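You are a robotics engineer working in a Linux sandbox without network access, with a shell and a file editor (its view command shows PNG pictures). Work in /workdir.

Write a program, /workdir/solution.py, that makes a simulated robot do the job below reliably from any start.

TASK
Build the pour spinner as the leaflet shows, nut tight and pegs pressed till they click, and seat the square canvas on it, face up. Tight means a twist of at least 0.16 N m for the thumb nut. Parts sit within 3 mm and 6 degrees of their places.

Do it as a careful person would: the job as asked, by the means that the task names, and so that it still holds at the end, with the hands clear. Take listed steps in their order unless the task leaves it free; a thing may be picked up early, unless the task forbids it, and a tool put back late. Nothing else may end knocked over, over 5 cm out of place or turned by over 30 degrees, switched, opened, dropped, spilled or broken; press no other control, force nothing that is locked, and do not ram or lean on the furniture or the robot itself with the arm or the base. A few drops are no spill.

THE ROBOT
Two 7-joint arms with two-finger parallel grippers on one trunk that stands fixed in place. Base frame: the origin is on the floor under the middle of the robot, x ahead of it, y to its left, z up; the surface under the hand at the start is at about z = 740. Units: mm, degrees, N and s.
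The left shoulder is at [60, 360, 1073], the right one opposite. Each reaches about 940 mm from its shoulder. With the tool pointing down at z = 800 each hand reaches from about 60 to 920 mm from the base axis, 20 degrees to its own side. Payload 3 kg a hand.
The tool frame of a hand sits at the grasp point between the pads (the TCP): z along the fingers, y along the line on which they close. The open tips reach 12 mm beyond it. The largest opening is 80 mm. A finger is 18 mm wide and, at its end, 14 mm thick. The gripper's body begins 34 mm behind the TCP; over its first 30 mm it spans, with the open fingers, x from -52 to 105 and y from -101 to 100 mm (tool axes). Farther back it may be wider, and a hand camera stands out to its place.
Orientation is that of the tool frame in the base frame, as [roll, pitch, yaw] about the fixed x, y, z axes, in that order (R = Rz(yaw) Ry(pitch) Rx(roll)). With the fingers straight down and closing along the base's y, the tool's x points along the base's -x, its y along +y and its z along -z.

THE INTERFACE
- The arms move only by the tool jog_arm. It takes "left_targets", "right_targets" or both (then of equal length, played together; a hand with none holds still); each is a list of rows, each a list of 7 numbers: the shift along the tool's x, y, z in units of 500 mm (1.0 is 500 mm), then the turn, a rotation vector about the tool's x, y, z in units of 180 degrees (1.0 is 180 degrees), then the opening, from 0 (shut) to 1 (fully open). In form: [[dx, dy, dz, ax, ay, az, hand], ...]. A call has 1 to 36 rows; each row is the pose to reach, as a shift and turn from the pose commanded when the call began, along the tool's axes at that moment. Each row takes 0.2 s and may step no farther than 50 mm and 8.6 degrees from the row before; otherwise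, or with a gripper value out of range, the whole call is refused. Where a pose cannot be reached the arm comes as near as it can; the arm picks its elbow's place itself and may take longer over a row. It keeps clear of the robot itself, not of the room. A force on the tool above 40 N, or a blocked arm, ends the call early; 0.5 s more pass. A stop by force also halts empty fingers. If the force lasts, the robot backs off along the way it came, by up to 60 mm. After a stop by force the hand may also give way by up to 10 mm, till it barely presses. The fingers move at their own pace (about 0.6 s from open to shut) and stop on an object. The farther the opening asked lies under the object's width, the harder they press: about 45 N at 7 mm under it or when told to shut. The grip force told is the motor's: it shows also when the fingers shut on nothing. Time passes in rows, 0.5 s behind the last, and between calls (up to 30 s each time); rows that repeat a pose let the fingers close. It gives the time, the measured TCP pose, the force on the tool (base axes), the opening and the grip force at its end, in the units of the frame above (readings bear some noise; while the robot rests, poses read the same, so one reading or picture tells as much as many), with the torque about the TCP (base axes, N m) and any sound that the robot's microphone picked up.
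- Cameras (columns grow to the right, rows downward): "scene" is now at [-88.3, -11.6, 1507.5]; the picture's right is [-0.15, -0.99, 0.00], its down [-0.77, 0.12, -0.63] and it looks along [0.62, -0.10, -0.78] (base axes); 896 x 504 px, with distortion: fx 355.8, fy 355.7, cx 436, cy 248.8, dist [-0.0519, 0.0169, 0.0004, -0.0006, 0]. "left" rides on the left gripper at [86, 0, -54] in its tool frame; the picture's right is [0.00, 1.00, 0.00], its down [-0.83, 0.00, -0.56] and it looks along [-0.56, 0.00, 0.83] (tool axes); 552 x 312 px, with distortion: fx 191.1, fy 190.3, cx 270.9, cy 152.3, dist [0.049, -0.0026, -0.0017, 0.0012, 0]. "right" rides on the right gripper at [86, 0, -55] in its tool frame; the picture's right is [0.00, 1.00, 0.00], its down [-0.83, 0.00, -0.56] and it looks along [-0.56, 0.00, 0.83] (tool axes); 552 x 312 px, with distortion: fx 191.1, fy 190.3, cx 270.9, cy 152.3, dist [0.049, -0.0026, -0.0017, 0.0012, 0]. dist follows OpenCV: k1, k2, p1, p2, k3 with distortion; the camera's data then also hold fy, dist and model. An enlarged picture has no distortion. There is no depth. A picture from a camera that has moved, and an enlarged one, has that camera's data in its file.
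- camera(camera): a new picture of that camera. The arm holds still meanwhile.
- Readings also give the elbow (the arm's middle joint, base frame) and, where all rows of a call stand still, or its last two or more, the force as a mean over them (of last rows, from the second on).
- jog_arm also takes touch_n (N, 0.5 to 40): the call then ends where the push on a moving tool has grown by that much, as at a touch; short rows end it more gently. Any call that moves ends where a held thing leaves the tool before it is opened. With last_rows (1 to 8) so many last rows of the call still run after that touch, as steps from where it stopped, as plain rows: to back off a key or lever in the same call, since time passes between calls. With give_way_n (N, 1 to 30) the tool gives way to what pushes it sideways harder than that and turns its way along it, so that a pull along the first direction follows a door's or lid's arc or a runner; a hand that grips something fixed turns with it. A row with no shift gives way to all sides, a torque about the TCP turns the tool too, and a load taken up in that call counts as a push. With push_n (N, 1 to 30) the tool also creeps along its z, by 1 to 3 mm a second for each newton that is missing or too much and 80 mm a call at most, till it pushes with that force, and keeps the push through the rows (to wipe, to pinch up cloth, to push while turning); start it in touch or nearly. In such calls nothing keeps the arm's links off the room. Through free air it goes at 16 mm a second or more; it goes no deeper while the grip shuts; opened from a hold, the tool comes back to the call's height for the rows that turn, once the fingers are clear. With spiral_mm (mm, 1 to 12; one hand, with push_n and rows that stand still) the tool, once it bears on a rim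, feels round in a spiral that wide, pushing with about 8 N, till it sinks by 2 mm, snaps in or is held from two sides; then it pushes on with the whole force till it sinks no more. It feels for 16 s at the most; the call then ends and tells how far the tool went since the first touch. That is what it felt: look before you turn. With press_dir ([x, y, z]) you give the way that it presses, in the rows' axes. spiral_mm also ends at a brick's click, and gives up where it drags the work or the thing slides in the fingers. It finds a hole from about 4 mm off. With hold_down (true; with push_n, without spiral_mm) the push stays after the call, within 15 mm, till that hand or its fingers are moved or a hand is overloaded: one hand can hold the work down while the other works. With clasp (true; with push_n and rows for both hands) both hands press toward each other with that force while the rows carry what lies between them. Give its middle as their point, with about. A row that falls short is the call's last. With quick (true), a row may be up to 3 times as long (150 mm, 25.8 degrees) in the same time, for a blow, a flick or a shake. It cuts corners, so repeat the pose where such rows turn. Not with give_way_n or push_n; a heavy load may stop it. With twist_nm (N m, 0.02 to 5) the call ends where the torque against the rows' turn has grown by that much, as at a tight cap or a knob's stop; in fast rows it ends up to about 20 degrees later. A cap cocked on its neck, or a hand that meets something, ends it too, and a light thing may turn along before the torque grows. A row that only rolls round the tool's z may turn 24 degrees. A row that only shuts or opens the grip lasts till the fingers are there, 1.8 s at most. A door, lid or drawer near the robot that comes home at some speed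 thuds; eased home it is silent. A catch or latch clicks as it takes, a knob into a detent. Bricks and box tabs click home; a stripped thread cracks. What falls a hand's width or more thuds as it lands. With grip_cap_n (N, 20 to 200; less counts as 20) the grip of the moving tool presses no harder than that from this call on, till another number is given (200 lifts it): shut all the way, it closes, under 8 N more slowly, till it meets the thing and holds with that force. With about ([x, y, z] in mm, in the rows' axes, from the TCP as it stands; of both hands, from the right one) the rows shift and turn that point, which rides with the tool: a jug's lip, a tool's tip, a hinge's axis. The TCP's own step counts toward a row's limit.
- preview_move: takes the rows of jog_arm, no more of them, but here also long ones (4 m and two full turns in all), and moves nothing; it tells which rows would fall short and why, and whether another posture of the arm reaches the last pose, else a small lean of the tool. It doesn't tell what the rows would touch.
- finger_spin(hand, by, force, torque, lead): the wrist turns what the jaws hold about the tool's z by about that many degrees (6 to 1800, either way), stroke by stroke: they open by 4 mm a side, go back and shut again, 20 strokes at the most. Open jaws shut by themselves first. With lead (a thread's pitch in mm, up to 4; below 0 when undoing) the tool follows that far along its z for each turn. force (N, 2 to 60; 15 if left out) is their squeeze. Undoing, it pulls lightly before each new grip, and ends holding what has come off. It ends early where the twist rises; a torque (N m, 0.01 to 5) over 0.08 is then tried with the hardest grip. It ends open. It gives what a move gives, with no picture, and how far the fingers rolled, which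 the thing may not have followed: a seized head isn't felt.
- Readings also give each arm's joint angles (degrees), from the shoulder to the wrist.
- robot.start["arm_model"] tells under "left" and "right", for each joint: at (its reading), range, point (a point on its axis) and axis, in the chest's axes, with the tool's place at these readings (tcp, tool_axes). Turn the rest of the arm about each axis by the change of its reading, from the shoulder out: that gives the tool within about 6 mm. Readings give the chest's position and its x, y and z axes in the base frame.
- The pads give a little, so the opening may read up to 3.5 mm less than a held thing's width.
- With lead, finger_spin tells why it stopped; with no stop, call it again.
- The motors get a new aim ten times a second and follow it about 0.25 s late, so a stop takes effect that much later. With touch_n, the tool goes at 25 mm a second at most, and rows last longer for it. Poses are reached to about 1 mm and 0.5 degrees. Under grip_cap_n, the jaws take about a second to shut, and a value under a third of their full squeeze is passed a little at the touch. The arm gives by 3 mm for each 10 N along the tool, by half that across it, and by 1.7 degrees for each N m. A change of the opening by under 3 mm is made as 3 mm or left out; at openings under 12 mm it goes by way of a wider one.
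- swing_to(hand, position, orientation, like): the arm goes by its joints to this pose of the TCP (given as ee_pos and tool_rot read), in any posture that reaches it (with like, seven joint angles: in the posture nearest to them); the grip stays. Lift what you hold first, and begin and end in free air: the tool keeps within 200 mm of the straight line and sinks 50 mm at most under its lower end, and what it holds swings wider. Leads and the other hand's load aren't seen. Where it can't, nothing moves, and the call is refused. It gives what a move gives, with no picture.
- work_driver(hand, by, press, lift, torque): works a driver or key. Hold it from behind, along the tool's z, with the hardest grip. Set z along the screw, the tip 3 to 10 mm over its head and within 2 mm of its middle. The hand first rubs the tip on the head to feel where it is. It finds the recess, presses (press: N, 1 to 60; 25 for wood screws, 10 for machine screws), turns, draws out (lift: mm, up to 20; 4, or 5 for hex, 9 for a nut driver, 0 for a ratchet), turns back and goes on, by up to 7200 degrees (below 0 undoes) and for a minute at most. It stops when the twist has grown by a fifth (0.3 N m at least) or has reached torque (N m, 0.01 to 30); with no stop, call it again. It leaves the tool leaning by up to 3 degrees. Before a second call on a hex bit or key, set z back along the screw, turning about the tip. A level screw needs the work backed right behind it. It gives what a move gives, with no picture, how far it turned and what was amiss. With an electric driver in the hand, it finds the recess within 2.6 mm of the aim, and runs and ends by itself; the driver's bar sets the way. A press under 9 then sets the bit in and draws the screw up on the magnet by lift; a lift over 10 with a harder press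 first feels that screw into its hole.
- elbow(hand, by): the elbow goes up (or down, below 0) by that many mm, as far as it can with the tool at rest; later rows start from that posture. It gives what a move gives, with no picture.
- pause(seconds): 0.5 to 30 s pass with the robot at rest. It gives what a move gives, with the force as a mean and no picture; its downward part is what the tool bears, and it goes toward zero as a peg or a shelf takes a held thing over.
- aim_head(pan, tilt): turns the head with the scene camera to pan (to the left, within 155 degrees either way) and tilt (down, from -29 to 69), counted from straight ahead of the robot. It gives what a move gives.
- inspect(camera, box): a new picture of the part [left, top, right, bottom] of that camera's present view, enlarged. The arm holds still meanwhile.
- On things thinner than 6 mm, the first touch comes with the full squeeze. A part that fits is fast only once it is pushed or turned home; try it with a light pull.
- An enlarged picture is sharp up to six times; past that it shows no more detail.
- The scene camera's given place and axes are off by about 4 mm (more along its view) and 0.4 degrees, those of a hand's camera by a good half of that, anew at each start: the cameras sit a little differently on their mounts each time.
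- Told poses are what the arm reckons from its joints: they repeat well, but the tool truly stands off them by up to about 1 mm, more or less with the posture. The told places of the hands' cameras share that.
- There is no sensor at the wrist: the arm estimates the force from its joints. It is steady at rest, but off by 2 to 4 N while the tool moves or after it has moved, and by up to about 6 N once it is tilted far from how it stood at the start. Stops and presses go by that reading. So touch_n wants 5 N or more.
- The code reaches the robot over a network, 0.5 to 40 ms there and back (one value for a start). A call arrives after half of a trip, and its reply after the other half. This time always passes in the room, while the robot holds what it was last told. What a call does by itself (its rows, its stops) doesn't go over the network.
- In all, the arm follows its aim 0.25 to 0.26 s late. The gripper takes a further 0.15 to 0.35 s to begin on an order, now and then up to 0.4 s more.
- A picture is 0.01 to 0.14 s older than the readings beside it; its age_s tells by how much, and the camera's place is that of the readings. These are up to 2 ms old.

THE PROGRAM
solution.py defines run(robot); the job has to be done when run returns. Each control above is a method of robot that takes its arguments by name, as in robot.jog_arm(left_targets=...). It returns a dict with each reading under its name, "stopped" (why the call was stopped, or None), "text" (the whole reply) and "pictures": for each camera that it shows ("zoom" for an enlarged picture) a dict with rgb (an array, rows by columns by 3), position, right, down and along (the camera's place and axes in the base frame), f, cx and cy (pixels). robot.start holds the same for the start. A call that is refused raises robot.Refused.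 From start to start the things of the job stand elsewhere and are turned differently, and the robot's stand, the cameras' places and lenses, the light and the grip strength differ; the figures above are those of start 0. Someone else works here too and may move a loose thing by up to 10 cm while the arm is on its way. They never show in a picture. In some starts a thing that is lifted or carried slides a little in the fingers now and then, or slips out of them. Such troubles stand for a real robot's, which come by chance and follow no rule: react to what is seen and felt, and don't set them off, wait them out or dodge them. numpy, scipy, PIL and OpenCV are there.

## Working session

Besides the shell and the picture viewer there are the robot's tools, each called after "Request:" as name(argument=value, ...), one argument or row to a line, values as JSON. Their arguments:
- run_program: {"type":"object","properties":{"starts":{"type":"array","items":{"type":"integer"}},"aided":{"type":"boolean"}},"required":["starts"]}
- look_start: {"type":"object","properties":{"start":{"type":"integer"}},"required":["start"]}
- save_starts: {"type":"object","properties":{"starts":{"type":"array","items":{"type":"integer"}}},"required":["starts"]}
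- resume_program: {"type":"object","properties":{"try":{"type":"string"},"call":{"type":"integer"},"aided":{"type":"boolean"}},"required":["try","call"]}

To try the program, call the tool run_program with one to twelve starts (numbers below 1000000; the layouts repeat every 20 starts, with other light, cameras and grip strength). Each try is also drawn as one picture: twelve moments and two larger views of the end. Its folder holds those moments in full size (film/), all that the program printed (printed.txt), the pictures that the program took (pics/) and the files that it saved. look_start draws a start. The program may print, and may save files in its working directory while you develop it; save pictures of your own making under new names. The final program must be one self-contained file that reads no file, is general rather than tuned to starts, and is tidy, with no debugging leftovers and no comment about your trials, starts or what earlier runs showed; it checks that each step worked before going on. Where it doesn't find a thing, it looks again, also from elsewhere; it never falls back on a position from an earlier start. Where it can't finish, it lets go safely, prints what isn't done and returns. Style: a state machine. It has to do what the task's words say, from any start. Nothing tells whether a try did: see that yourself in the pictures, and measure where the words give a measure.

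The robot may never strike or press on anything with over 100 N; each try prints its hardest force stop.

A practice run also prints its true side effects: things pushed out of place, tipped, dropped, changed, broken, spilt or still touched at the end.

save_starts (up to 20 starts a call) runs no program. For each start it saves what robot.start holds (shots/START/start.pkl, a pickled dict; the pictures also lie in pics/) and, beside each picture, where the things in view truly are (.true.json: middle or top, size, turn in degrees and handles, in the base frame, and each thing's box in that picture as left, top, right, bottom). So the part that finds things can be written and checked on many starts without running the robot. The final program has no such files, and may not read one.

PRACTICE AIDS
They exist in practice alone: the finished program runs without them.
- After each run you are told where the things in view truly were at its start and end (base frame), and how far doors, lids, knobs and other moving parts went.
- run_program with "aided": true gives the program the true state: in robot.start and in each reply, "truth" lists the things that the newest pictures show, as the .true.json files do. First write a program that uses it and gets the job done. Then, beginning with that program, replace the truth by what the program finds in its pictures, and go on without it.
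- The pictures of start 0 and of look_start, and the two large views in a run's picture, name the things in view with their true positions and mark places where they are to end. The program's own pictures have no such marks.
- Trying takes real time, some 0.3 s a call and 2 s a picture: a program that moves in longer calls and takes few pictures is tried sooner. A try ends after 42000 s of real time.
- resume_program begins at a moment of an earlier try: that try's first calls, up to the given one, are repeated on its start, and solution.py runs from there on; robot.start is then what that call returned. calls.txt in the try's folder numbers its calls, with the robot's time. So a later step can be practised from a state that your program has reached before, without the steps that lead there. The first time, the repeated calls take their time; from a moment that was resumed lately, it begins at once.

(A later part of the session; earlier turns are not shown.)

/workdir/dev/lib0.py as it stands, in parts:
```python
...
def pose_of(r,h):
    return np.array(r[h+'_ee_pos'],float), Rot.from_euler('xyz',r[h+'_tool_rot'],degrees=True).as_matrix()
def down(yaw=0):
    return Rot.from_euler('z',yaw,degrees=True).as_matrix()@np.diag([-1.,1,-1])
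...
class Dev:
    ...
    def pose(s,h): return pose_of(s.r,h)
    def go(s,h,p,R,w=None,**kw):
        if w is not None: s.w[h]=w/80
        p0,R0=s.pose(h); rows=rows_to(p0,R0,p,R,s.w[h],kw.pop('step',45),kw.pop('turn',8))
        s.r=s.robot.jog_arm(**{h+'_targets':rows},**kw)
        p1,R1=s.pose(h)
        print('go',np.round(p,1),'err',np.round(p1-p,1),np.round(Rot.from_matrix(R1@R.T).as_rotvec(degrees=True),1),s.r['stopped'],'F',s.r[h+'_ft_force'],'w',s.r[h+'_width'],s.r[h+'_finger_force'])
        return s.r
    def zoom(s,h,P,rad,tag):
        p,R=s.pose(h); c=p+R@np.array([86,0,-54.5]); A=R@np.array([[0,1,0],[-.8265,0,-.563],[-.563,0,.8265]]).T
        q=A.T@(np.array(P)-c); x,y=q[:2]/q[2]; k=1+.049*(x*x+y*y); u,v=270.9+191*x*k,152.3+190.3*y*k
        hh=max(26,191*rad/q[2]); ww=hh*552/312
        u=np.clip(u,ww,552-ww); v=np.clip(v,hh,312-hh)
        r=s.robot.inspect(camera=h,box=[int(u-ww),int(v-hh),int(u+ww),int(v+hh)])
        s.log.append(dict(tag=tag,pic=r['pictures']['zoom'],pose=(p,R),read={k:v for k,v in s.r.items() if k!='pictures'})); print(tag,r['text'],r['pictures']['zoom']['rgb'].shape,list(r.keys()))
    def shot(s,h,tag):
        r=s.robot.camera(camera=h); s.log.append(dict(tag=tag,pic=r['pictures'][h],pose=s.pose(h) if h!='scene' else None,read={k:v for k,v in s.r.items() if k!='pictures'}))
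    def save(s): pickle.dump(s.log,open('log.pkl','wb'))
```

View /workdir/pics/m.png

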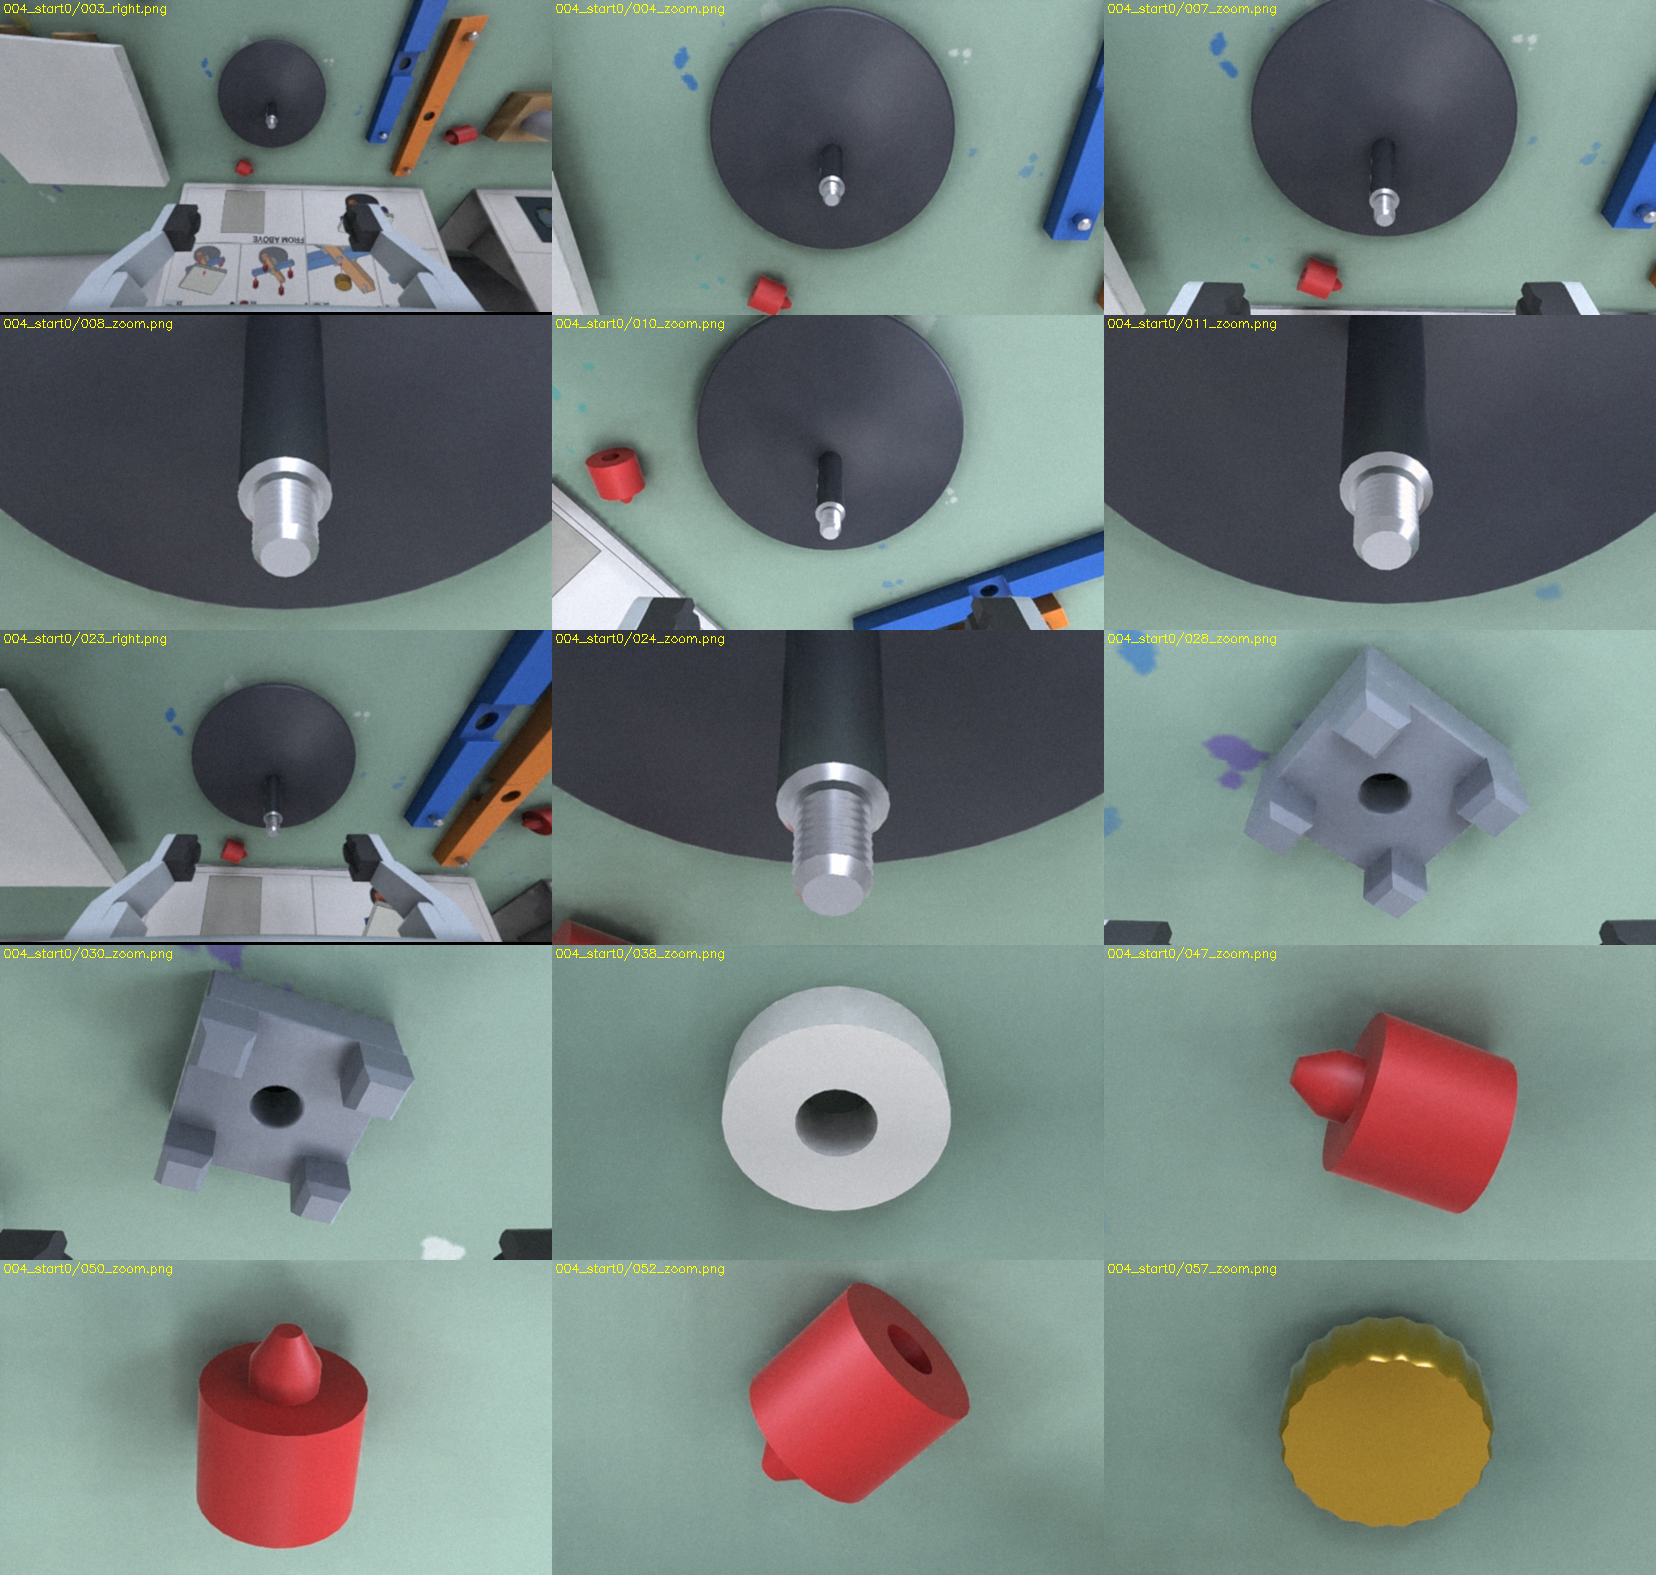

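View /workdir/pics/m2.png

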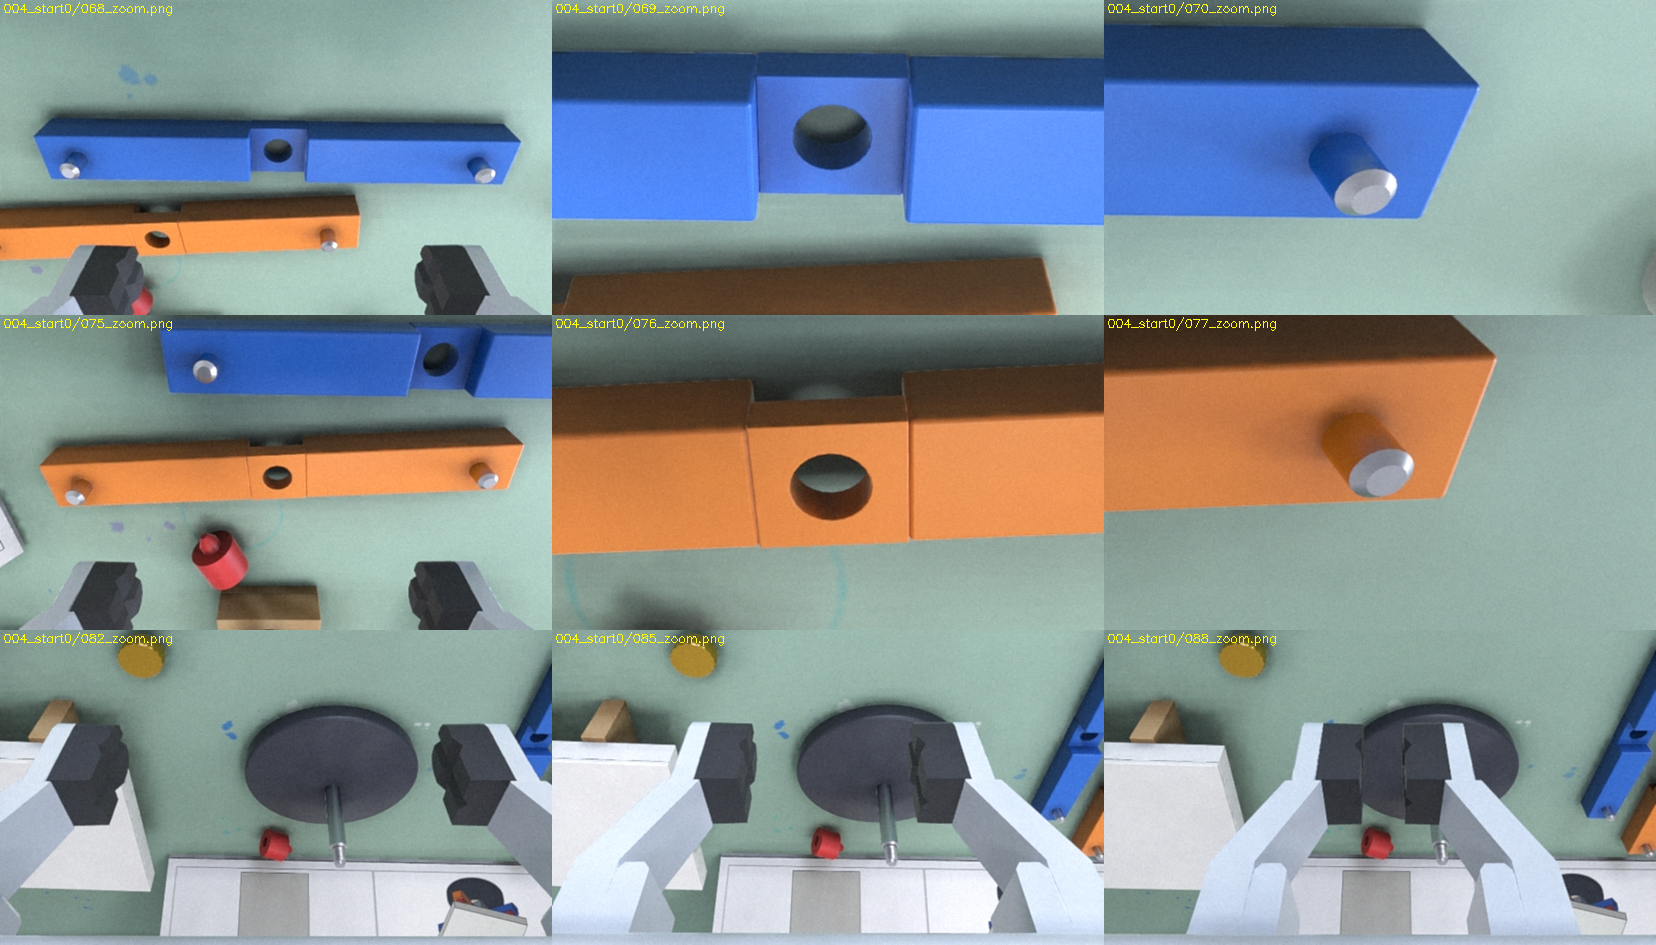

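```bash
cd /workdir; mkdir -p src; cat > src/10_geom.py <<'EOF'
# ------------------------------------------------------------------ geometry

UP = np.array([0.0, 0.0, 1.0])


def vec(*values):
    return np.array(values, float)


def unit(v):
    v = np.asarray(v, float)
    return v / np.maximum(np.linalg.norm(v, axis=-1, keepdims=True), 1e-12)


def norm(v):
    return float(np.linalg.norm(v))


def turn(rotvec):
    """Rotation matrix of a rotation vector in degrees."""
    return cv2.Rodrigues(np.radians(np.asarray(rotvec, float)))[0]


def turn_of(R):
    """Rotation vector, in degrees, of a rotation matrix."""
    return Rotation.from_matrix(R).as_rotvec(degrees=True)


def heading(degrees):
    return vec(math.cos(math.radians(degrees)), math.sin(math.radians(degrees)), 0)


def bearing(v):
    return math.degrees(math.atan2(v[1], v[0]))


def wrap(degrees, period=360.0):
    return (degrees + period / 2) % period - period / 2


def angle_between(a, b):
    return math.degrees(math.acos(float(np.clip(unit(a) @ unit(b), -1, 1))))


def turn_onto(a, b):
    """The smallest rotation that takes direction a to direction b."""
    return turn(unit(np.cross(a, b)) * angle_between(a, b))


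class Pose:
    """A rigid transform: position p and rotation matrix R."""

    def __init__(self, p=(0, 0, 0), R=None):
        self.p = np.array(p, float)
        self.R = np.eye(3) if R is None else R

    def __matmul__(self, other):
        return Pose(self.p + self.R @ other.p, self.R @ other.R)

    def __call__(self, points):
        return np.asarray(points, float) @ self.R.T + self.p

    def inv(self):
        return Pose(-self.R.T @ self.p, self.R.T)

    def shifted(self, by):
        return Pose(self.p + by, self.R)

    def raised(self, by):
        return self.shifted(UP * by)

    def at_height(self, z):
        return self.raised(z - self.p[2])

    def turned(self, R, about=None):
        about = self.p if about is None else about
        return Pose(about + R @ (self.p - about), R @ self.R)

    def toward(self, other, share):
        return Pose(self.p + (other.p - self.p) * share, turn(turn_of(other.R @ self.R.T) * share) @ self.R)

    def gap(self, other):
        """Distance in mm and angle in degrees to another pose."""
        cosine = (np.sum(self.R * other.R) - 1) / 2
        return norm(other.p - self.p), math.degrees(math.acos(min(1.0, max(-1.0, cosine))))

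    @property
    def yaw(self):
        return bearing(self.R[:, 0])

    @property
    def tilt(self):
        return angle_between(self.R[:, 2], UP)


def level(p, yaw=0.0):
    return Pose(p, turn(UP * yaw))


def fingers_down(yaw):
    """Tool axes with the fingers down and the hand camera looking toward the bearing yaw."""
    return turn(UP * yaw) @ np.diag([-1.0, 1.0, -1.0])


EOF
cat > src/20_shape.py <<'EOF'
# ------------------------------------------------------------------ shapes

class Shape:
    """A rigid thing as sampled edges, round walls and convex solids, in its own frame."""

    def __init__(self, spacing=1.5):
        self.spacing = spacing
        self.points = np.zeros((0, 3))
        self.tangents = np.zeros((0, 3))
        self.walls = []
        self.solids = []
        self.hulls = []

    def _add(self, points, tangents):
        self.points = np.vstack([self.points, points])
        self.tangents = np.vstack([self.tangents, tangents])
        return self

    def _segment(self, a, b):
        count = max(2, int(norm(b - a) / self.spacing))
        share = ((np.arange(count) + 0.5) / count)[:, None]
        return a + (b - a) * share, np.tile(unit(b - a), (count, 1))

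    def line(self, a, b):
        return self._add(*self._segment(vec(*a), vec(*b)))

    def circle(self, radius, z, x=0.0):
        count = max(24, int(2 * math.pi * radius / self.spacing))
        a = np.arange(count) * 2 * math.pi / count
        points = np.column_stack([x + radius * np.cos(a), radius * np.sin(a), np.full(count, float(z))])
        return self._add(points, np.column_stack([-np.sin(a), np.cos(a), 0 * a]))

    def solid(self, corners):
        corners = np.array(corners, float)
        self.hulls.append(corners)
        self.solids.append(np.unique(np.round(ConvexHull(corners).equations, 5), axis=0))
        return self

    def block(self, xs, ys, zs, taper=0.0, edges="top side foot"):
        def ring(z, inset):
            x0, x1, y0, y1 = min(xs) + inset, max(xs) - inset, min(ys) + inset, max(ys) - inset
            return [(x0, y0, z), (x1, y0, z), (x1, y1, z), (x0, y1, z)]
        foot, top = ring(zs[0], 0), ring(zs[1], taper)
        for k in range(4):
            for kind, a, b in (("foot", foot[k - 1], foot[k]), ("top", top[k - 1], top[k]), ("side", foot[k], top[k])):
                if kind in edges:
                    self.line(a, b)
        return self.solid(foot + top)

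    def round(self, radii, zs, x=0.0, edges="top side foot"):
        for kind, radius, z in zip(("foot", "top"), radii, zs):
            if kind in edges:
                self.circle(radius, z, x)
        if "side" in edges:
            self.walls.append((x, radii, zs))
        return self.solid([vec(x, 0, z) + radius * heading(a)
                           for radius, z in zip(radii, zs) for a in range(0, 360, 10)])

    def add(self, other, pose, edges=True):
        """Takes in another shape; without edges it only hides what lies behind it."""
        for corners in other.hulls:
            self.solid(pose(corners))
        return self._add(pose(other.points), other.tangents @ pose.R.T) if edges else self

    def hides(self, points, eye, inset=0.12):
        """Which of the points lie behind or inside the solids, seen from eye."""
        hidden = np.zeros(len(points), bool)
        for planes in self.solids:
            near = points @ planes[:, :3].T + planes[:, 3] + inset
            rate = planes[:, :3] @ eye + planes[:, 3] + inset - near
            crossing = -near / np.where(np.abs(rate) < 1e-9, 1e-9, rate)
            enter = np.where(rate <= -1e-9, crossing, 0).max(1).clip(0)
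            leave = np.where(rate > -1e-9, crossing, 1).min(1).clip(None, 1)
            hidden |= enter < leave
        return hidden

    def outline(self, eye):
        """Points and tangents of all the edges that show from eye."""
        points, tangents = [self.points], [self.tangents]
        for x, (r0, r1), (z0, z1) in self.walls:
            sight = eye - vec(x, 0, z0)
            cosine = (r0 + (r1 - r0) * sight[2] / (z1 - z0)) / max(norm(sight[:2]), 1e-6)
            if abs(cosine) < 0.95:
                for side in (-1, 1):
                    out = heading(bearing(sight) + side * math.degrees(math.acos(cosine)))
                    line = self._segment(vec(x, 0, z0) + r0 * out, vec(x, 0, z1) + r1 * out)
                    points.append(line[0])
                    tangents.append(line[1])
        points, tangents = np.vstack(points), np.vstack(tangents)
        shown = ~self.hides(points, eye)
        return points[shown], tangents[shown]

    @property
    def corners(self):
        return np.vstack(self.hulls)


EOF
cat > src/00_head.py <<'EOF'
"""Builds the pour spinner from its kit and seats the square canvas on it."""

import math

import cv2
import numpy as np
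from scipy.spatial import ConvexHull, cKDTree
from scipy.spatial.transform import Rotation

EOF
cat > dev/meas.py <<'EOF'
exec(open('src/00_head.py').read()+open('src/10_geom.py').read()+open('src/20_shape.py').read())
import pickle
from scipy.optimize import least_squares
np.set_printoptions(precision=2,suppress=True,linewidth=160)
def campose(pic,d):
    R=np.column_stack([pic['right'],pic['down'],pic['along']]); u,_,v=np.linalg.svd(R)
    return Pose(pic['position'],u@v)@Pose(d[:3],turn(d[3:6]))
def proj(pic,C,P):
    q=C.inv()(P); return q[:,:2]/q[:,2:]*pic['f']+[pic['cx'],pic['cy']]
def find(pic,uv,n,reach):
    if 'fl' not in pic: pic['fl']=cv2.GaussianBlur(pic['rgb'].astype(np.float32),(0,0),1.0)
    s=np.arange(-reach-2,reach+3); g=uv[:,None]+s[None,:,None]*n[:,None]
    pr=cv2.remap(pic['fl'],g[...,0].astype(np.float32),g[...,1].astype(np.float32),cv2.INTER_LINEAR,borderMode=cv2.BORDER_REPLICATE)
    m=np.linalg.norm(pr[:,2:]-pr[:,:-2],axis=2)/2
    a,b,c=m[:,:-2],m[:,1:-1],m[:,2:]
    pk=(b>=a)&(b>c)&(b>2.5); off=s[2:-2]+0.5*(a-c)/np.minimum(a-2*b+c,-1e-6)
    sc=np.where(pk,np.sqrt(b)*np.exp(-(s[2:-2]/reach)**2*1.5),0); k=sc.argmax(1); i=np.arange(len(k))
    ok=(sc[i,k]>0)&(uv[:,0]>3)&(uv[:,1]>3)&(uv[:,0]<pic['rgb'].shape[1]-4)&(uv[:,1]<pic['rgb'].shape[0]-4)
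    return np.where(ok,off[i,k],0),ok
def solve(pics,model,x0,sig,reaches=(25,15,10,6,4,3,3)):
    """model(x)->(shape,[poses],camdelta); generic point-to-curve fit, dims may vary"""
    x=np.array(x0,float); sig=np.array(sig,float)
    def curves(x):
        sh,T,d=model(x); out=[]
        for k,pic in enumerate(pics):
            Tk=T[k] if isinstance(T,list) else T
            C=campose(pic,d); P,t=sh.outline(Tk.inv()(C.p)); uv=proj(pic,C,Tk(P)); tt=unit(proj(pic,C,Tk(P+.01*t))-uv)
            out.append((uv,np.column_stack([-tt[:,1],tt[:,0]]),P))
        return out
    for reach in reaches:
        c0=curves(x); obs=[find(p,c[0],c[1],reach) for p,c in zip(pics,c0)]
        r=np.concatenate([o[0] for o in obs]); ok=np.concatenate([o[1] for o in obs]); J=[]
        for j in range(len(x)):
            xx=x.copy(); xx[j]+=1e-3; c1=curves(xx); col=[]
            for a,b in zip(c0,c1):
                dd,i=cKDTree(b[2]).query(a[2]); col.append(np.where(dd<0.02,((b[0][i]-a[0])*a[1]).sum(1)/1e-3,np.nan))
            J.append(np.concatenate(col))
        J=np.array(J).T; ok&=np.isfinite(J).all(1); J=J[ok]; r=r[ok]; dx=np.zeros(len(x))
        for it in range(10):
            e=r-J@dx; w=1/(1+(e/(reach/4))**2)**2
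            H=J.T@(J*w[:,None])/9+np.diag(1/sig**2); dx=np.linalg.solve(H,J.T@(w*r)/9-(x-x0)/sig**2)
        x+=dx
    print('n',ok.sum(),len(ok),'med',np.median(np.abs(e)).round(2))
    ims=[]
    for pic,c in zip(pics,curves(x)):
        im=pic['rgb'][...,::-1].copy()
        for u,v in c[0]: cv2.circle(im,(int(u*16),int(v*16)),8,(0,255,255),-1,cv2.LINE_AA,4)
        ims.append(im[:312,:552])
    return x,ims
def sheet(ims,f='pics/m.png',cols=3):
    ims=[cv2.copyMakeBorder(i,0,315-i.shape[0],0,552-i.shape[1],0) for i in ims]
    while len(ims)%cols: ims.append(ims[0]*0)
    cv2.imwrite(f,np.vstack([np.hstack(ims[i:i+cols]) for i in range(0,len(ims),cols)]))
EOF
cat > dev/m1.py <<'EOF'
exec(open('dev/meas.py').read())
L=pickle.load(open('runs/004_start0/log.pkl','rb'))
get=lambda *t:[l['pic'] for l in L if l['tag'] in t]
for l in L[:12:3]:
    T=Pose(*l['pose']); c=T.inv()@campose(l['pic'],np.zeros(6)); print(c.p,c.R.round(4).ravel()*100)
def m0(x): return Shape(3).circle(70,12),level(x[:3]),x[3:9]
x,ims=solve(get('base'),m0,[610,-90,740,0,0,0,0,0,0],[5,5,.5,2,2,2,.3,.3,.3]); print(x)
def m1(x):
    h,r,z1,z2,r2,rt,z3,r3=x[9:]
    s=Shape(1).round((70,70),(0,h),edges='top').round((r,r),(h,z1),edges='top side').round((r,r2),(z1,z2),edges='').round((rt,rt),(z2,z3),edges='side top').round((rt,r3),(z3,81),edges='top')
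    return s,level(x[:3]),x[3:9]
x,ims=solve(get('base','tip'),m1,list(x)+[12,6,66,68,4.5,4,79,3],[5,5,.5,2,2,2,.3,.3,.3]+[3,1,5,1,.3,1,1,1]); print(x)
sheet(ims[1:5]+ims[-2:])
EOF
python3 dev/m1.py
```

```text
[ 84.6    0.16 -53.6 ] [  0.08 -82.65 -56.3  100.     0.03   0.11  -0.08 -56.3   82.65]
[ 84.91  -0.1  -53.85] [  0.01 -82.7  -56.22 100.    -0.04   0.07  -0.08 -56.22  82.7 ]
[ 85.91  -0.94 -53.7 ] [  0.04 -82.69 -56.24 100.     0.02   0.05  -0.04 -56.24  82.69]
[ 85.5    1.11 -53.71] [  0.01 -82.69 -56.24 100.    -0.04   0.07  -0.08 -56.24  82.69]
n 779 876 med 0.54
[611.34 -89.81 739.8   -0.19   0.64  -3.42   0.1   -0.14  -0.1 ]
n 5041 7717 med 0.62
[611.44 -89.94 739.74  -0.38   1.34  -3.87   0.18  -0.09  -0.15  12.68   5.99  68.62  68.     4.5    4.03  79.32   3.  ]
```

View /workdir/pics/m.png

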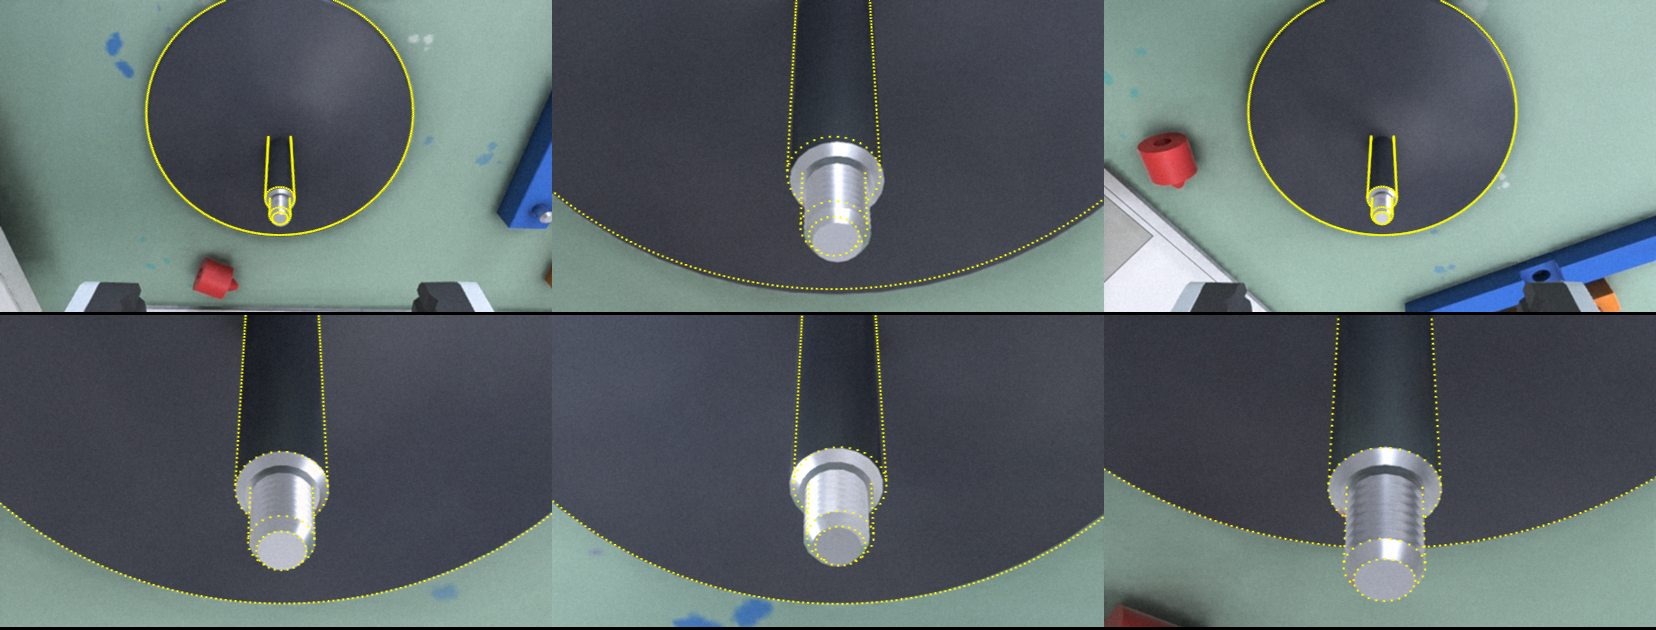

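```bash
cd /workdir; python3 - <<'EOF'
exec(open('dev/meas.py').read())
L=pickle.load(open('runs/004_start0/log.pkl','rb'))
for l in L[:20]:
    T=Pose(*l['pose']); c=T.inv()@campose(l['pic'],np.zeros(6)); print(l['tag'],T.p,l['pic']['position'],c.p,l['pic']['age_s'])
EOF
cat dev/lib0.py > solution.py; cat >> solution.py <<'EOF'
def run(robot):
    d=Dev(robot); h='right'
    d.go('left',[400,560,1080],down(0))
    def show(tag,r): print(tag,r['t'],r[h+'_ee_pos'],r[h+'_tool_rot'],r[h+'_ft_force'])
    def cam(r):
        p,R=pose_of(r,h); c=robot.camera(camera=h)['pictures'][h]['position']; print('   cam',c,np.round(R.T@(c-p),2))
    for yaw in (0,90):
        r=d.go(h,[610,-90,900],down(yaw)); show('end',r); cam(r)
        for k in range(3):
            r=robot.pause(seconds=0.5); show('pause',r); cam(r)
        d.r=r
    print(r['text'])
    r=d.go(h,[610,-90,900],down(0))
    for dx in (0,.2,.2,.2,.2,.2,-.2,-.2,-.2,-.2,-.2,0):
        r=robot.jog_arm(right_targets=[[dx/500,dx/500,0,0,0,0,1]]); show(dx,r)
    r=robot.jog_arm(right_targets=[[0,0,0,0,0,0,1]]*3); print(r['text'])
EOF
```

```text
full [610.4 -89.5 940.1] [525.8 -89.1 993.7] [ 84.6    0.16 -53.6 ] 0.082
base [610.4 -89.5 940.1] [525.9 -88.9 993.7] [ 84.5    0.36 -53.6 ] 0.102
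base [609.7 -90.1 869.8] [524.7 -90.3 923.5] [ 84.91  -0.2  -53.85] 0.097
tip [609.7 -90.1 869.8] [524.7 -90.2 923.5] [ 84.91  -0.1  -53.85] 0.107
base [609.6 -89.8 869.2] [ 568.2 -164.3  922.9] [ 85.23  -0.61 -53.7 ] 0.087
tip [609.6 -89.8 869.2] [ 568.2 -164.4  922.8] [ 85.31  -0.66 -53.6 ] 0.107
base [610.7 -91.4 870. ] [ 654.  -165.6  923.7] [ 85.91  -0.94 -53.7 ] 0.099
tip [610.7 -91.4 870. ] [ 654.  -165.5  923.7] [ 85.82  -0.99 -53.7 ] 0.096
base [609.5 -89.7 870.4] [568.  -15.2 924.3] [ 85.46   0.97 -53.61] 0.093
tip [609.5 -89.7 870.4] [568.1 -15.1 924.4] [ 85.5    1.11 -53.71] 0.08
base [610.6 -89.5 870.6] [626.1  -5.3 924.8] [ 85.8    0.59 -53.9 ] 0.083
tip [610.6 -89.5 870.6] [626.   -5.3 924.7] [ 85.78   0.49 -53.8 ] 0.093
full [609.4 -90.5 839.2] [524.9 -90.8 892.9] [ 84.69   0.06 -53.41] 0.094
tip [609.4 -90.5 839.2] [524.8 -90.8 893. ] [ 84.79   0.06 -53.51] 0.081
hub [ 373.7 -225.9  815.5] [ 288.7 -225.6  868.9] [ 84.91   0.39 -53.55] 0.104
hub [ 371.9 -227.1  814.7] [ 343.8 -307.6  868.3] [ 85.17  -0.74 -53.75] 0.099
hub [ 372.7 -225.4  815. ] [ 344.1 -144.8  868.7] [ 85.33   0.69 -54.  ] 0.074
ring [392.6 100.5 814.5] [307.7 100.8 868.5] [ 84.9    0.04 -54.  ] 0.105
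ring [391.5 100.2 815.5] [363.6  19.9 869.8] [ 85.38  -0.65 -53.71] 0.107
ring [392.3  99.4 815.1] [363.9 179.8 869.4] [ 85.74   0.76 -53.55] 0.096
```

Request:
run_program(
  starts=[0],
  aided=true,
)

```text
start 0: the program ran to its end; ended at 27 s after 31 calls; force stops 0; side effects: none; picture: runs/005_start0/film.png
truly, at the start (base frame, mm): thrust ring middle [392.0, 100.0, 746.0], turned 77.0 degrees; slotted hub middle [373.0, -226.0, 754.0], turned 141.0 degrees; blue spinner arm middle [567.0, 65.0, 753.0], turned -1.0 degrees; orange spinner arm middle [630.0, 115.0, 753.0], turned 3.0 degrees; square canvas middle [630.0, -332.0, 783.0], turned -93.0 degrees; thumb nut middle [488.0, -221.0, 747.0], turned -94.0 degrees; canvas peg middle [662.0, 168.0, 752.0], turned 112.0 degrees; canvas peg middle [356.0, -45.0, 752.0], turned 66.0 degrees; canvas peg middle [722.0, -133.0, 752.0], turned -120.0 degrees; canvas peg middle [461.0, -343.0, 752.0], turned 35.0 degrees; long whisk middle [635.0, 233.0, 841.0], turned -90.0 degrees; canvas rest middle [630.0, -332.0, 757.0], turned -93.0 degrees; red-tipped battery middle [635.0, 285.0, 771.0], turned -90.0 degrees; whisk holder middle [635.0, 280.0, 814.0], turned -90.0 degrees; battery cap middle [510.0, 235.0, 752.0], turned -90.0 degrees; red-tipped battery middle [635.0, 330.0, 771.0], turned -90.0 degrees
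truly, at the end (base frame, mm): thrust ring middle [392.0, 100.0, 746.0], turned 77.0 degrees; slotted hub middle [373.0, -226.0, 754.0], turned 141.0 degrees; blue spinner arm middle [567.0, 65.0, 753.0], turned -1.0 degrees; orange spinner arm middle [630.0, 115.0, 753.0], turned 3.0 degrees; square canvas middle [630.0, -332.0, 783.0], turned -93.0 degrees; thumb nut middle [488.0, -221.0, 747.0], turned -94.0 degrees; canvas peg middle [662.0, 168.0, 752.0], turned 112.0 degrees; canvas peg middle [356.0, -45.0, 752.0], turned 66.0 degrees; canvas peg middle [722.0, -133.0, 752.0], turned -120.0 degrees; canvas peg middle [461.0, -343.0, 752.0], turned 35.0 degrees; spinner base middle [610.0, -90.0, 780.0], turned -90.0 degrees; spinner leaflet middle [863.0, -39.0, 873.0], turned -92.0 degrees; canvas rest middle [630.0, -332.0, 757.0], turned -93.0 degrees; long whisk middle [635.0, 233.0, 841.0], turned -90.0 degrees; mixer arm middle [485.0, 634.0, 750.0], turned -90.0 degrees; battery cap middle [510.0, 235.0, 752.0], turned -90.0 degrees
left_tool_rot: [180.0, 0.0, 180.0]
left_ft_force: [-2.2, -0.9, 1.4]
left_mean force: [-2.21, -0.95, 1.38]
left_moment: [0.19, -0.29, -0.05]
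left_width: 80.1
left_finger_force: 0.0
left_joint angles: [-10.2, -28.8, -18.5, 144.7, -9.9, 63.2, -22.0]
left_elbow: [-27.1, 371.1, 1387.9]
right_ee_pos: [610.0, -90.0, 900.0]
right_tool_rot: [179.8, 0.2, -89.9]
right_ft_force: [-0.3, -0.4, 0.2]
right_mean force: [-0.25, -0.43, 0.13]
right_moment: [0.12, 0.0, -0.01]
right_width: 80.1
right_finger_force: 0.0
right_joint angles: [4.2, 25.4, 23.1, 112.9, -13.6, 44.4, -55.1]
right_elbow: [260.9, -312.9, 1325.9]
chest position: [0.1, 0.0, 1073.1]
chest axes: [[1.0, 0.0, 0.0], [0.0, 1.0, 0.0], [0.0, 0.0, 1.0]]
head pan, tilt: [-8.7, 51.2]
go [610 -90 900] err [0.2 0.2 0. ] [-0.3  0.  -0.3] None F [0.5, -0.3, 0.2] w 80.1 0.0
0 17.8 [610.1, -89.7, 899.9] [-179.7, 0.0, 179.9] [0.3, -0.4, 0.1]
0.2 18.6 [610.1, -89.7, 899.9] [-179.7, 0.0, 179.9] [0.3, -0.2, 0.2]
0.2 19.3 [610.1, -89.7, 899.9] [-179.7, 0.0, 179.9] [0.3, -0.3, 0.2]
0.2 20.0 [609.2, -89.6, 900.1] [-179.7, 0.0, 179.9] [0.2, 0.0, -0.4]
0.2 20.7 [609.1, -89.6, 900.1] [-179.7, 0.0, 179.9] [0.1, -0.2, -0.4]
0.2 21.4 [609.1, -89.7, 900.1] [-179.7, 0.0, 179.9] [0.3, 0.0, -0.5]
-0.2 22.2 [609.1, -89.7, 900.1] [-179.7, 0.0, 179.9] [0.1, -0.1, -0.3]
-0.2 22.9 [609.1, -89.6, 900.1] [-179.7, 0.0, 179.9] [0.2, -0.1, -0.5]
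-0.2 23.6 [609.1, -89.6, 900.1] [-179.7, 0.0, 179.9] [0.1, -0.3, -0.4]
-0.2 24.3 [610.1, -89.9, 900.0] [-179.7, 0.0, 179.9] [-0.2, -0.3, -0.2]
-0.2 25.1 [610.1, -89.8, 900.0] [-179.7, 0.0, 179.9] [-0.4, -0.3, -0.3]
0 25.8 [610.1, -89.8, 900.0] [-179.7, 0.0, 179.9] [-0.4, -0.1, -0.2]
t: 26.9
left_ee_pos: [401.1, 559.0, 1080.0]
left_tool_rot: [180.0, 0.0, 180.0]
left_ft_force: [-1.6, 0.1, 1.5]
left_mean force: [-1.53, 0.11, 1.44]
left_moment: [-0.02, -0.22, -0.08]
left_width: 80.1
left_finger_force: 0.0
left_joint angles: [-10.2, -28.8, -18.5, 144.7, -9.9, 63.2, -22.0]
left_elbow: [-27.1, 371.1, 1387.9]
right_ee_pos: [610.1, -89.8, 900.0]
right_tool_rot: [-179.7, 0.0, 179.9]
right_ft_force: [-0.3, -0.2, -0.4]
right_mean force: [-0.32, -0.14, -0.27]
right_moment: [-0.03, 0.01, 0.05]
right_width: 80.1
right_finger_force: 0.0
right_joint angles: [18.7, 23.8, 7.9, 113.0, -5.0, 43.6, 29.6]
right_elbow: [248.0, -284.8, 1329.1]
right joints allow a turn about the tool's z of: [130.0, -270.0]
chest position: [0.1, 0.0, 1073.1]
chest axes: [[1.0, 0.0, 0.0], [0.0, 1.0, 0.0], [0.0, 0.0, 1.0]]
head pan, tilt: [-8.7, 51.2]
```

```bash
cd /workdir; grep -v '^left\|^chest\|^head' runs/005_start0/printed.txt
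```

```text
go [ 400  560 1080] err [ 0.8 -1.   0.1] [ 0. -0. -0.] None F [-1.2, -0.5, 0.9] w 80.1 0.0
go [610 -90 900] err [ 0.   0.9 -0.8] [-0.1 -0.   0. ] None F [0.6, -0.7, 0.4] w 80.1 0.0
end 5.0 [610.0, -89.1, 899.2] [-179.9, 0.0, -180.0] [0.6, -0.7, 0.4]
   cam [525.4 -88.9 952.9] [ 84.6    0.11 -53.7 ]
pause 6.1 [610.2, -89.7, 899.4] [180.0, 0.1, -180.0] [0.1, -0.2, 0.6]
   cam [525.2 -89.8 953.2] [ 84.91  -0.1  -53.95]
pause 7.1 [610.2, -89.7, 899.4] [180.0, 0.1, -180.0] [0.1, -0.3, 0.5]
   cam [525.2 -89.8 953.2] [ 84.91  -0.1  -53.95]
pause 8.1 [610.2, -89.7, 899.4] [180.0, 0.1, -180.0] [0.1, -0.3, 0.5]
   cam [525.2 -89.8 953.2] [ 84.91  -0.1  -53.95]
go [610 -90 900] err [0.  0.2 0. ] [0.2 0.2 0.3] None F [-0.2, -0.5, -0.1] w 80.1 0.1
end 11.1 [610.0, -89.8, 900.0] [179.8, 0.2, -89.7] [-0.2, -0.5, -0.1]
   cam [ 611.6 -175.5  953.6] [ 85.52  -0.96 -53.9 ]
pause 12.1 [610.0, -90.0, 900.0] [179.8, 0.2, -89.9] [-0.2, -0.3, -0.1]
   cam [ 611.3 -175.8  953.6] [ 85.61  -0.96 -53.9 ]
pause 13.1 [610.0, -90.0, 900.0] [179.8, 0.2, -89.9] [-0.2, -0.4, 0.1]
   cam [ 611.3 -175.8  953.6] [ 85.61  -0.96 -53.9 ]
pause 14.2 [610.0, -90.0, 900.0] [179.8, 0.2, -89.9] [-0.3, -0.4, 0.2]
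   cam [ 611.3 -175.8  953.6] [ 85.61  -0.96 -53.9 ]
t: 14.2
right_ee_pos: [610.0, -90.0, 900.0]
right_tool_rot: [179.8, 0.2, -89.9]
right_ft_force: [-0.3, -0.4, 0.2]
right_mean force: [-0.25, -0.43, 0.13]
right_moment: [0.12, 0.0, -0.01]
right_width: 80.1
right_finger_force: 0.0
right_joint angles: [4.2, 25.4, 23.1, 112.9, -13.6, 44.4, -55.1]
right_elbow: [260.9, -312.9, 1325.9]
go [610 -90 900] err [0.2 0.2 0. ] [-0.3  0.  -0.3] None F [0.5, -0.3, 0.2] w 80.1 0.0
0 17.8 [610.1, -89.7, 899.9] [-179.7, 0.0, 179.9] [0.3, -0.4, 0.1]
0.2 18.6 [610.1, -89.7, 899.9] [-179.7, 0.0, 179.9] [0.3, -0.2, 0.2]
0.2 19.3 [610.1, -89.7, 899.9] [-179.7, 0.0, 179.9] [0.3, -0.3, 0.2]
0.2 20.0 [609.2, -89.6, 900.1] [-179.7, 0.0, 179.9] [0.2, 0.0, -0.4]
0.2 20.7 [609.1, -89.6, 900.1] [-179.7, 0.0, 179.9] [0.1, -0.2, -0.4]
0.2 21.4 [609.1, -89.7, 900.1] [-179.7, 0.0, 179.9] [0.3, 0.0, -0.5]
-0.2 22.2 [609.1, -89.7, 900.1] [-179.7, 0.0, 179.9] [0.1, -0.1, -0.3]
-0.2 22.9 [609.1, -89.6, 900.1] [-179.7, 0.0, 179.9] [0.2, -0.1, -0.5]
-0.2 23.6 [609.1, -89.6, 900.1] [-179.7, 0.0, 179.9] [0.1, -0.3, -0.4]
-0.2 24.3 [610.1, -89.9, 900.0] [-179.7, 0.0, 179.9] [-0.2, -0.3, -0.2]
-0.2 25.1 [610.1, -89.8, 900.0] [-179.7, 0.0, 179.9] [-0.4, -0.3, -0.3]
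0 25.8 [610.1, -89.8, 900.0] [-179.7, 0.0, 179.9] [-0.4, -0.1, -0.2]
t: 26.9
right_ee_pos: [610.1, -89.8, 900.0]
right_tool_rot: [-179.7, 0.0, 179.9]
right_ft_force: [-0.3, -0.2, -0.4]
right_mean force: [-0.32, -0.14, -0.27]
right_moment: [-0.03, 0.01, 0.05]
right_width: 80.1
right_finger_force: 0.0
right_joint angles: [18.7, 23.8, 7.9, 113.0, -5.0, 43.6, 29.6]
right_elbow: [248.0, -284.8, 1329.1]
right joints allow a turn about the tool's z of: [130.0, -270.0]
```

```bash
cd /workdir; cat >> dev/lib0.py <<'EOF'
    def settle(s): s.r=s.robot.pause(seconds=0.5)
def tilted(yaw,t): return down(yaw)@Rot.from_euler('y',t,degrees=True).as_matrix()
def scene_zoom(d,P,rad,tag):
    c=d.robot.start['pictures']['scene']; A=np.column_stack([c['right'],c['down'],c['along']]); q=A.T@(np.array(P)-c['position']); x,y=q[:2]/q[2]; k=1+c['dist'][0]*(x*x+y*y)
    u,v=c['cx']+c['f']*x*k,c['cy']+c['f']*y*k; hh=c['f']*rad/q[2]; ww=hh*16/9
    r=d.robot.inspect(camera='scene',box=[int(max(0,u-ww)),int(max(0,v-hh)),int(min(896,u+ww)),int(min(504,v+hh))])
    d.log.append(dict(tag=tag,pic=r['pictures']['zoom'],pose=d.pose('right'),read={k:v for k,v in d.r.items() if k!='pictures'})); return r
EOF
cat dev/lib0.py > solution.py; cat >> solution.py <<'EOF'
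def run(robot):
    d=Dev(robot); h='right'
    d.go('left',[400,560,1080],down(0))
    B=np.array([610,-90,740.])
    d.go(h,B+[0,0,200],down(0)); d.settle(); d.zoom(h,B+[0,0,30],85,'base')
    for yaw,t,z in ((0,0,110),(60,0,110),(120,0,110),(-60,0,110),(-120,0,110),(0,-25,120),(0,25,120),(90,25,120),(90,-25,120)):
        d.go(h,B+[0,0,z],tilted(yaw,t)); d.settle(); d.zoom(h,B+[0,0,30],80,'base'); d.zoom(h,B+[0,0,68],20,'tip')
    d.go(h,B+[0,0,200],down(0))
    for name,P,rad in (('hub',[373,-226,754],40),('ring',[392,100,746],25),('peg',[356,-45,752],22),('nut',[488,-221,747],22),('blue',[567,65,753],30)):
        d.go(h,[P[0],P[1],870],down(0))
        for yaw,t in ((0,0),(70,-20),(-70,20)):
            d.go(h,[P[0],P[1],815],tilted(yaw,t)); d.settle(); d.zoom(h,P,rad,name)
        d.go(h,[P[0],P[1],870],down(0))
    C=np.array([630,-332,783.])
    d.go(h,C+[-30,0,150],down(0)); d.settle(); d.zoom(h,C,130,'canvas')
    d.go(h,C+[-160,0,30],tilted(0,-25)); d.settle(); d.zoom(h,C+[-90,0,-15],60,'canvas')
    d.go(h,C+[-160,0,150],down(0))
    d.go(h,C+[0,-170,150],down(90))
    d.go(h,C+[0,-170,30],tilted(90,-25)); d.settle(); d.zoom(h,C+[0,-90,-15],60,'canvas')
    d.go(h,C+[0,-170,150],down(90))
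    d.go(h,[450,-120,950],down(0)); d.go(h,[450,-120,950],tilted(0,45)); d.settle(); scene_zoom(d,[490,-120,1000],130,'hand')
    d.go(h,[450,-120,950],Rot.from_euler('y',40,degrees=True).as_matrix()@down(90)); d.settle(); scene_zoom(d,[490,-120,1000],150,'hand')
    robot.aim_head(pan=-45,tilt=45); d.shot('scene','right')
    robot.aim_head(pan=45,tilt=45); d.shot('scene','left')
    d.save()
EOF
```

```text
(no output)
```

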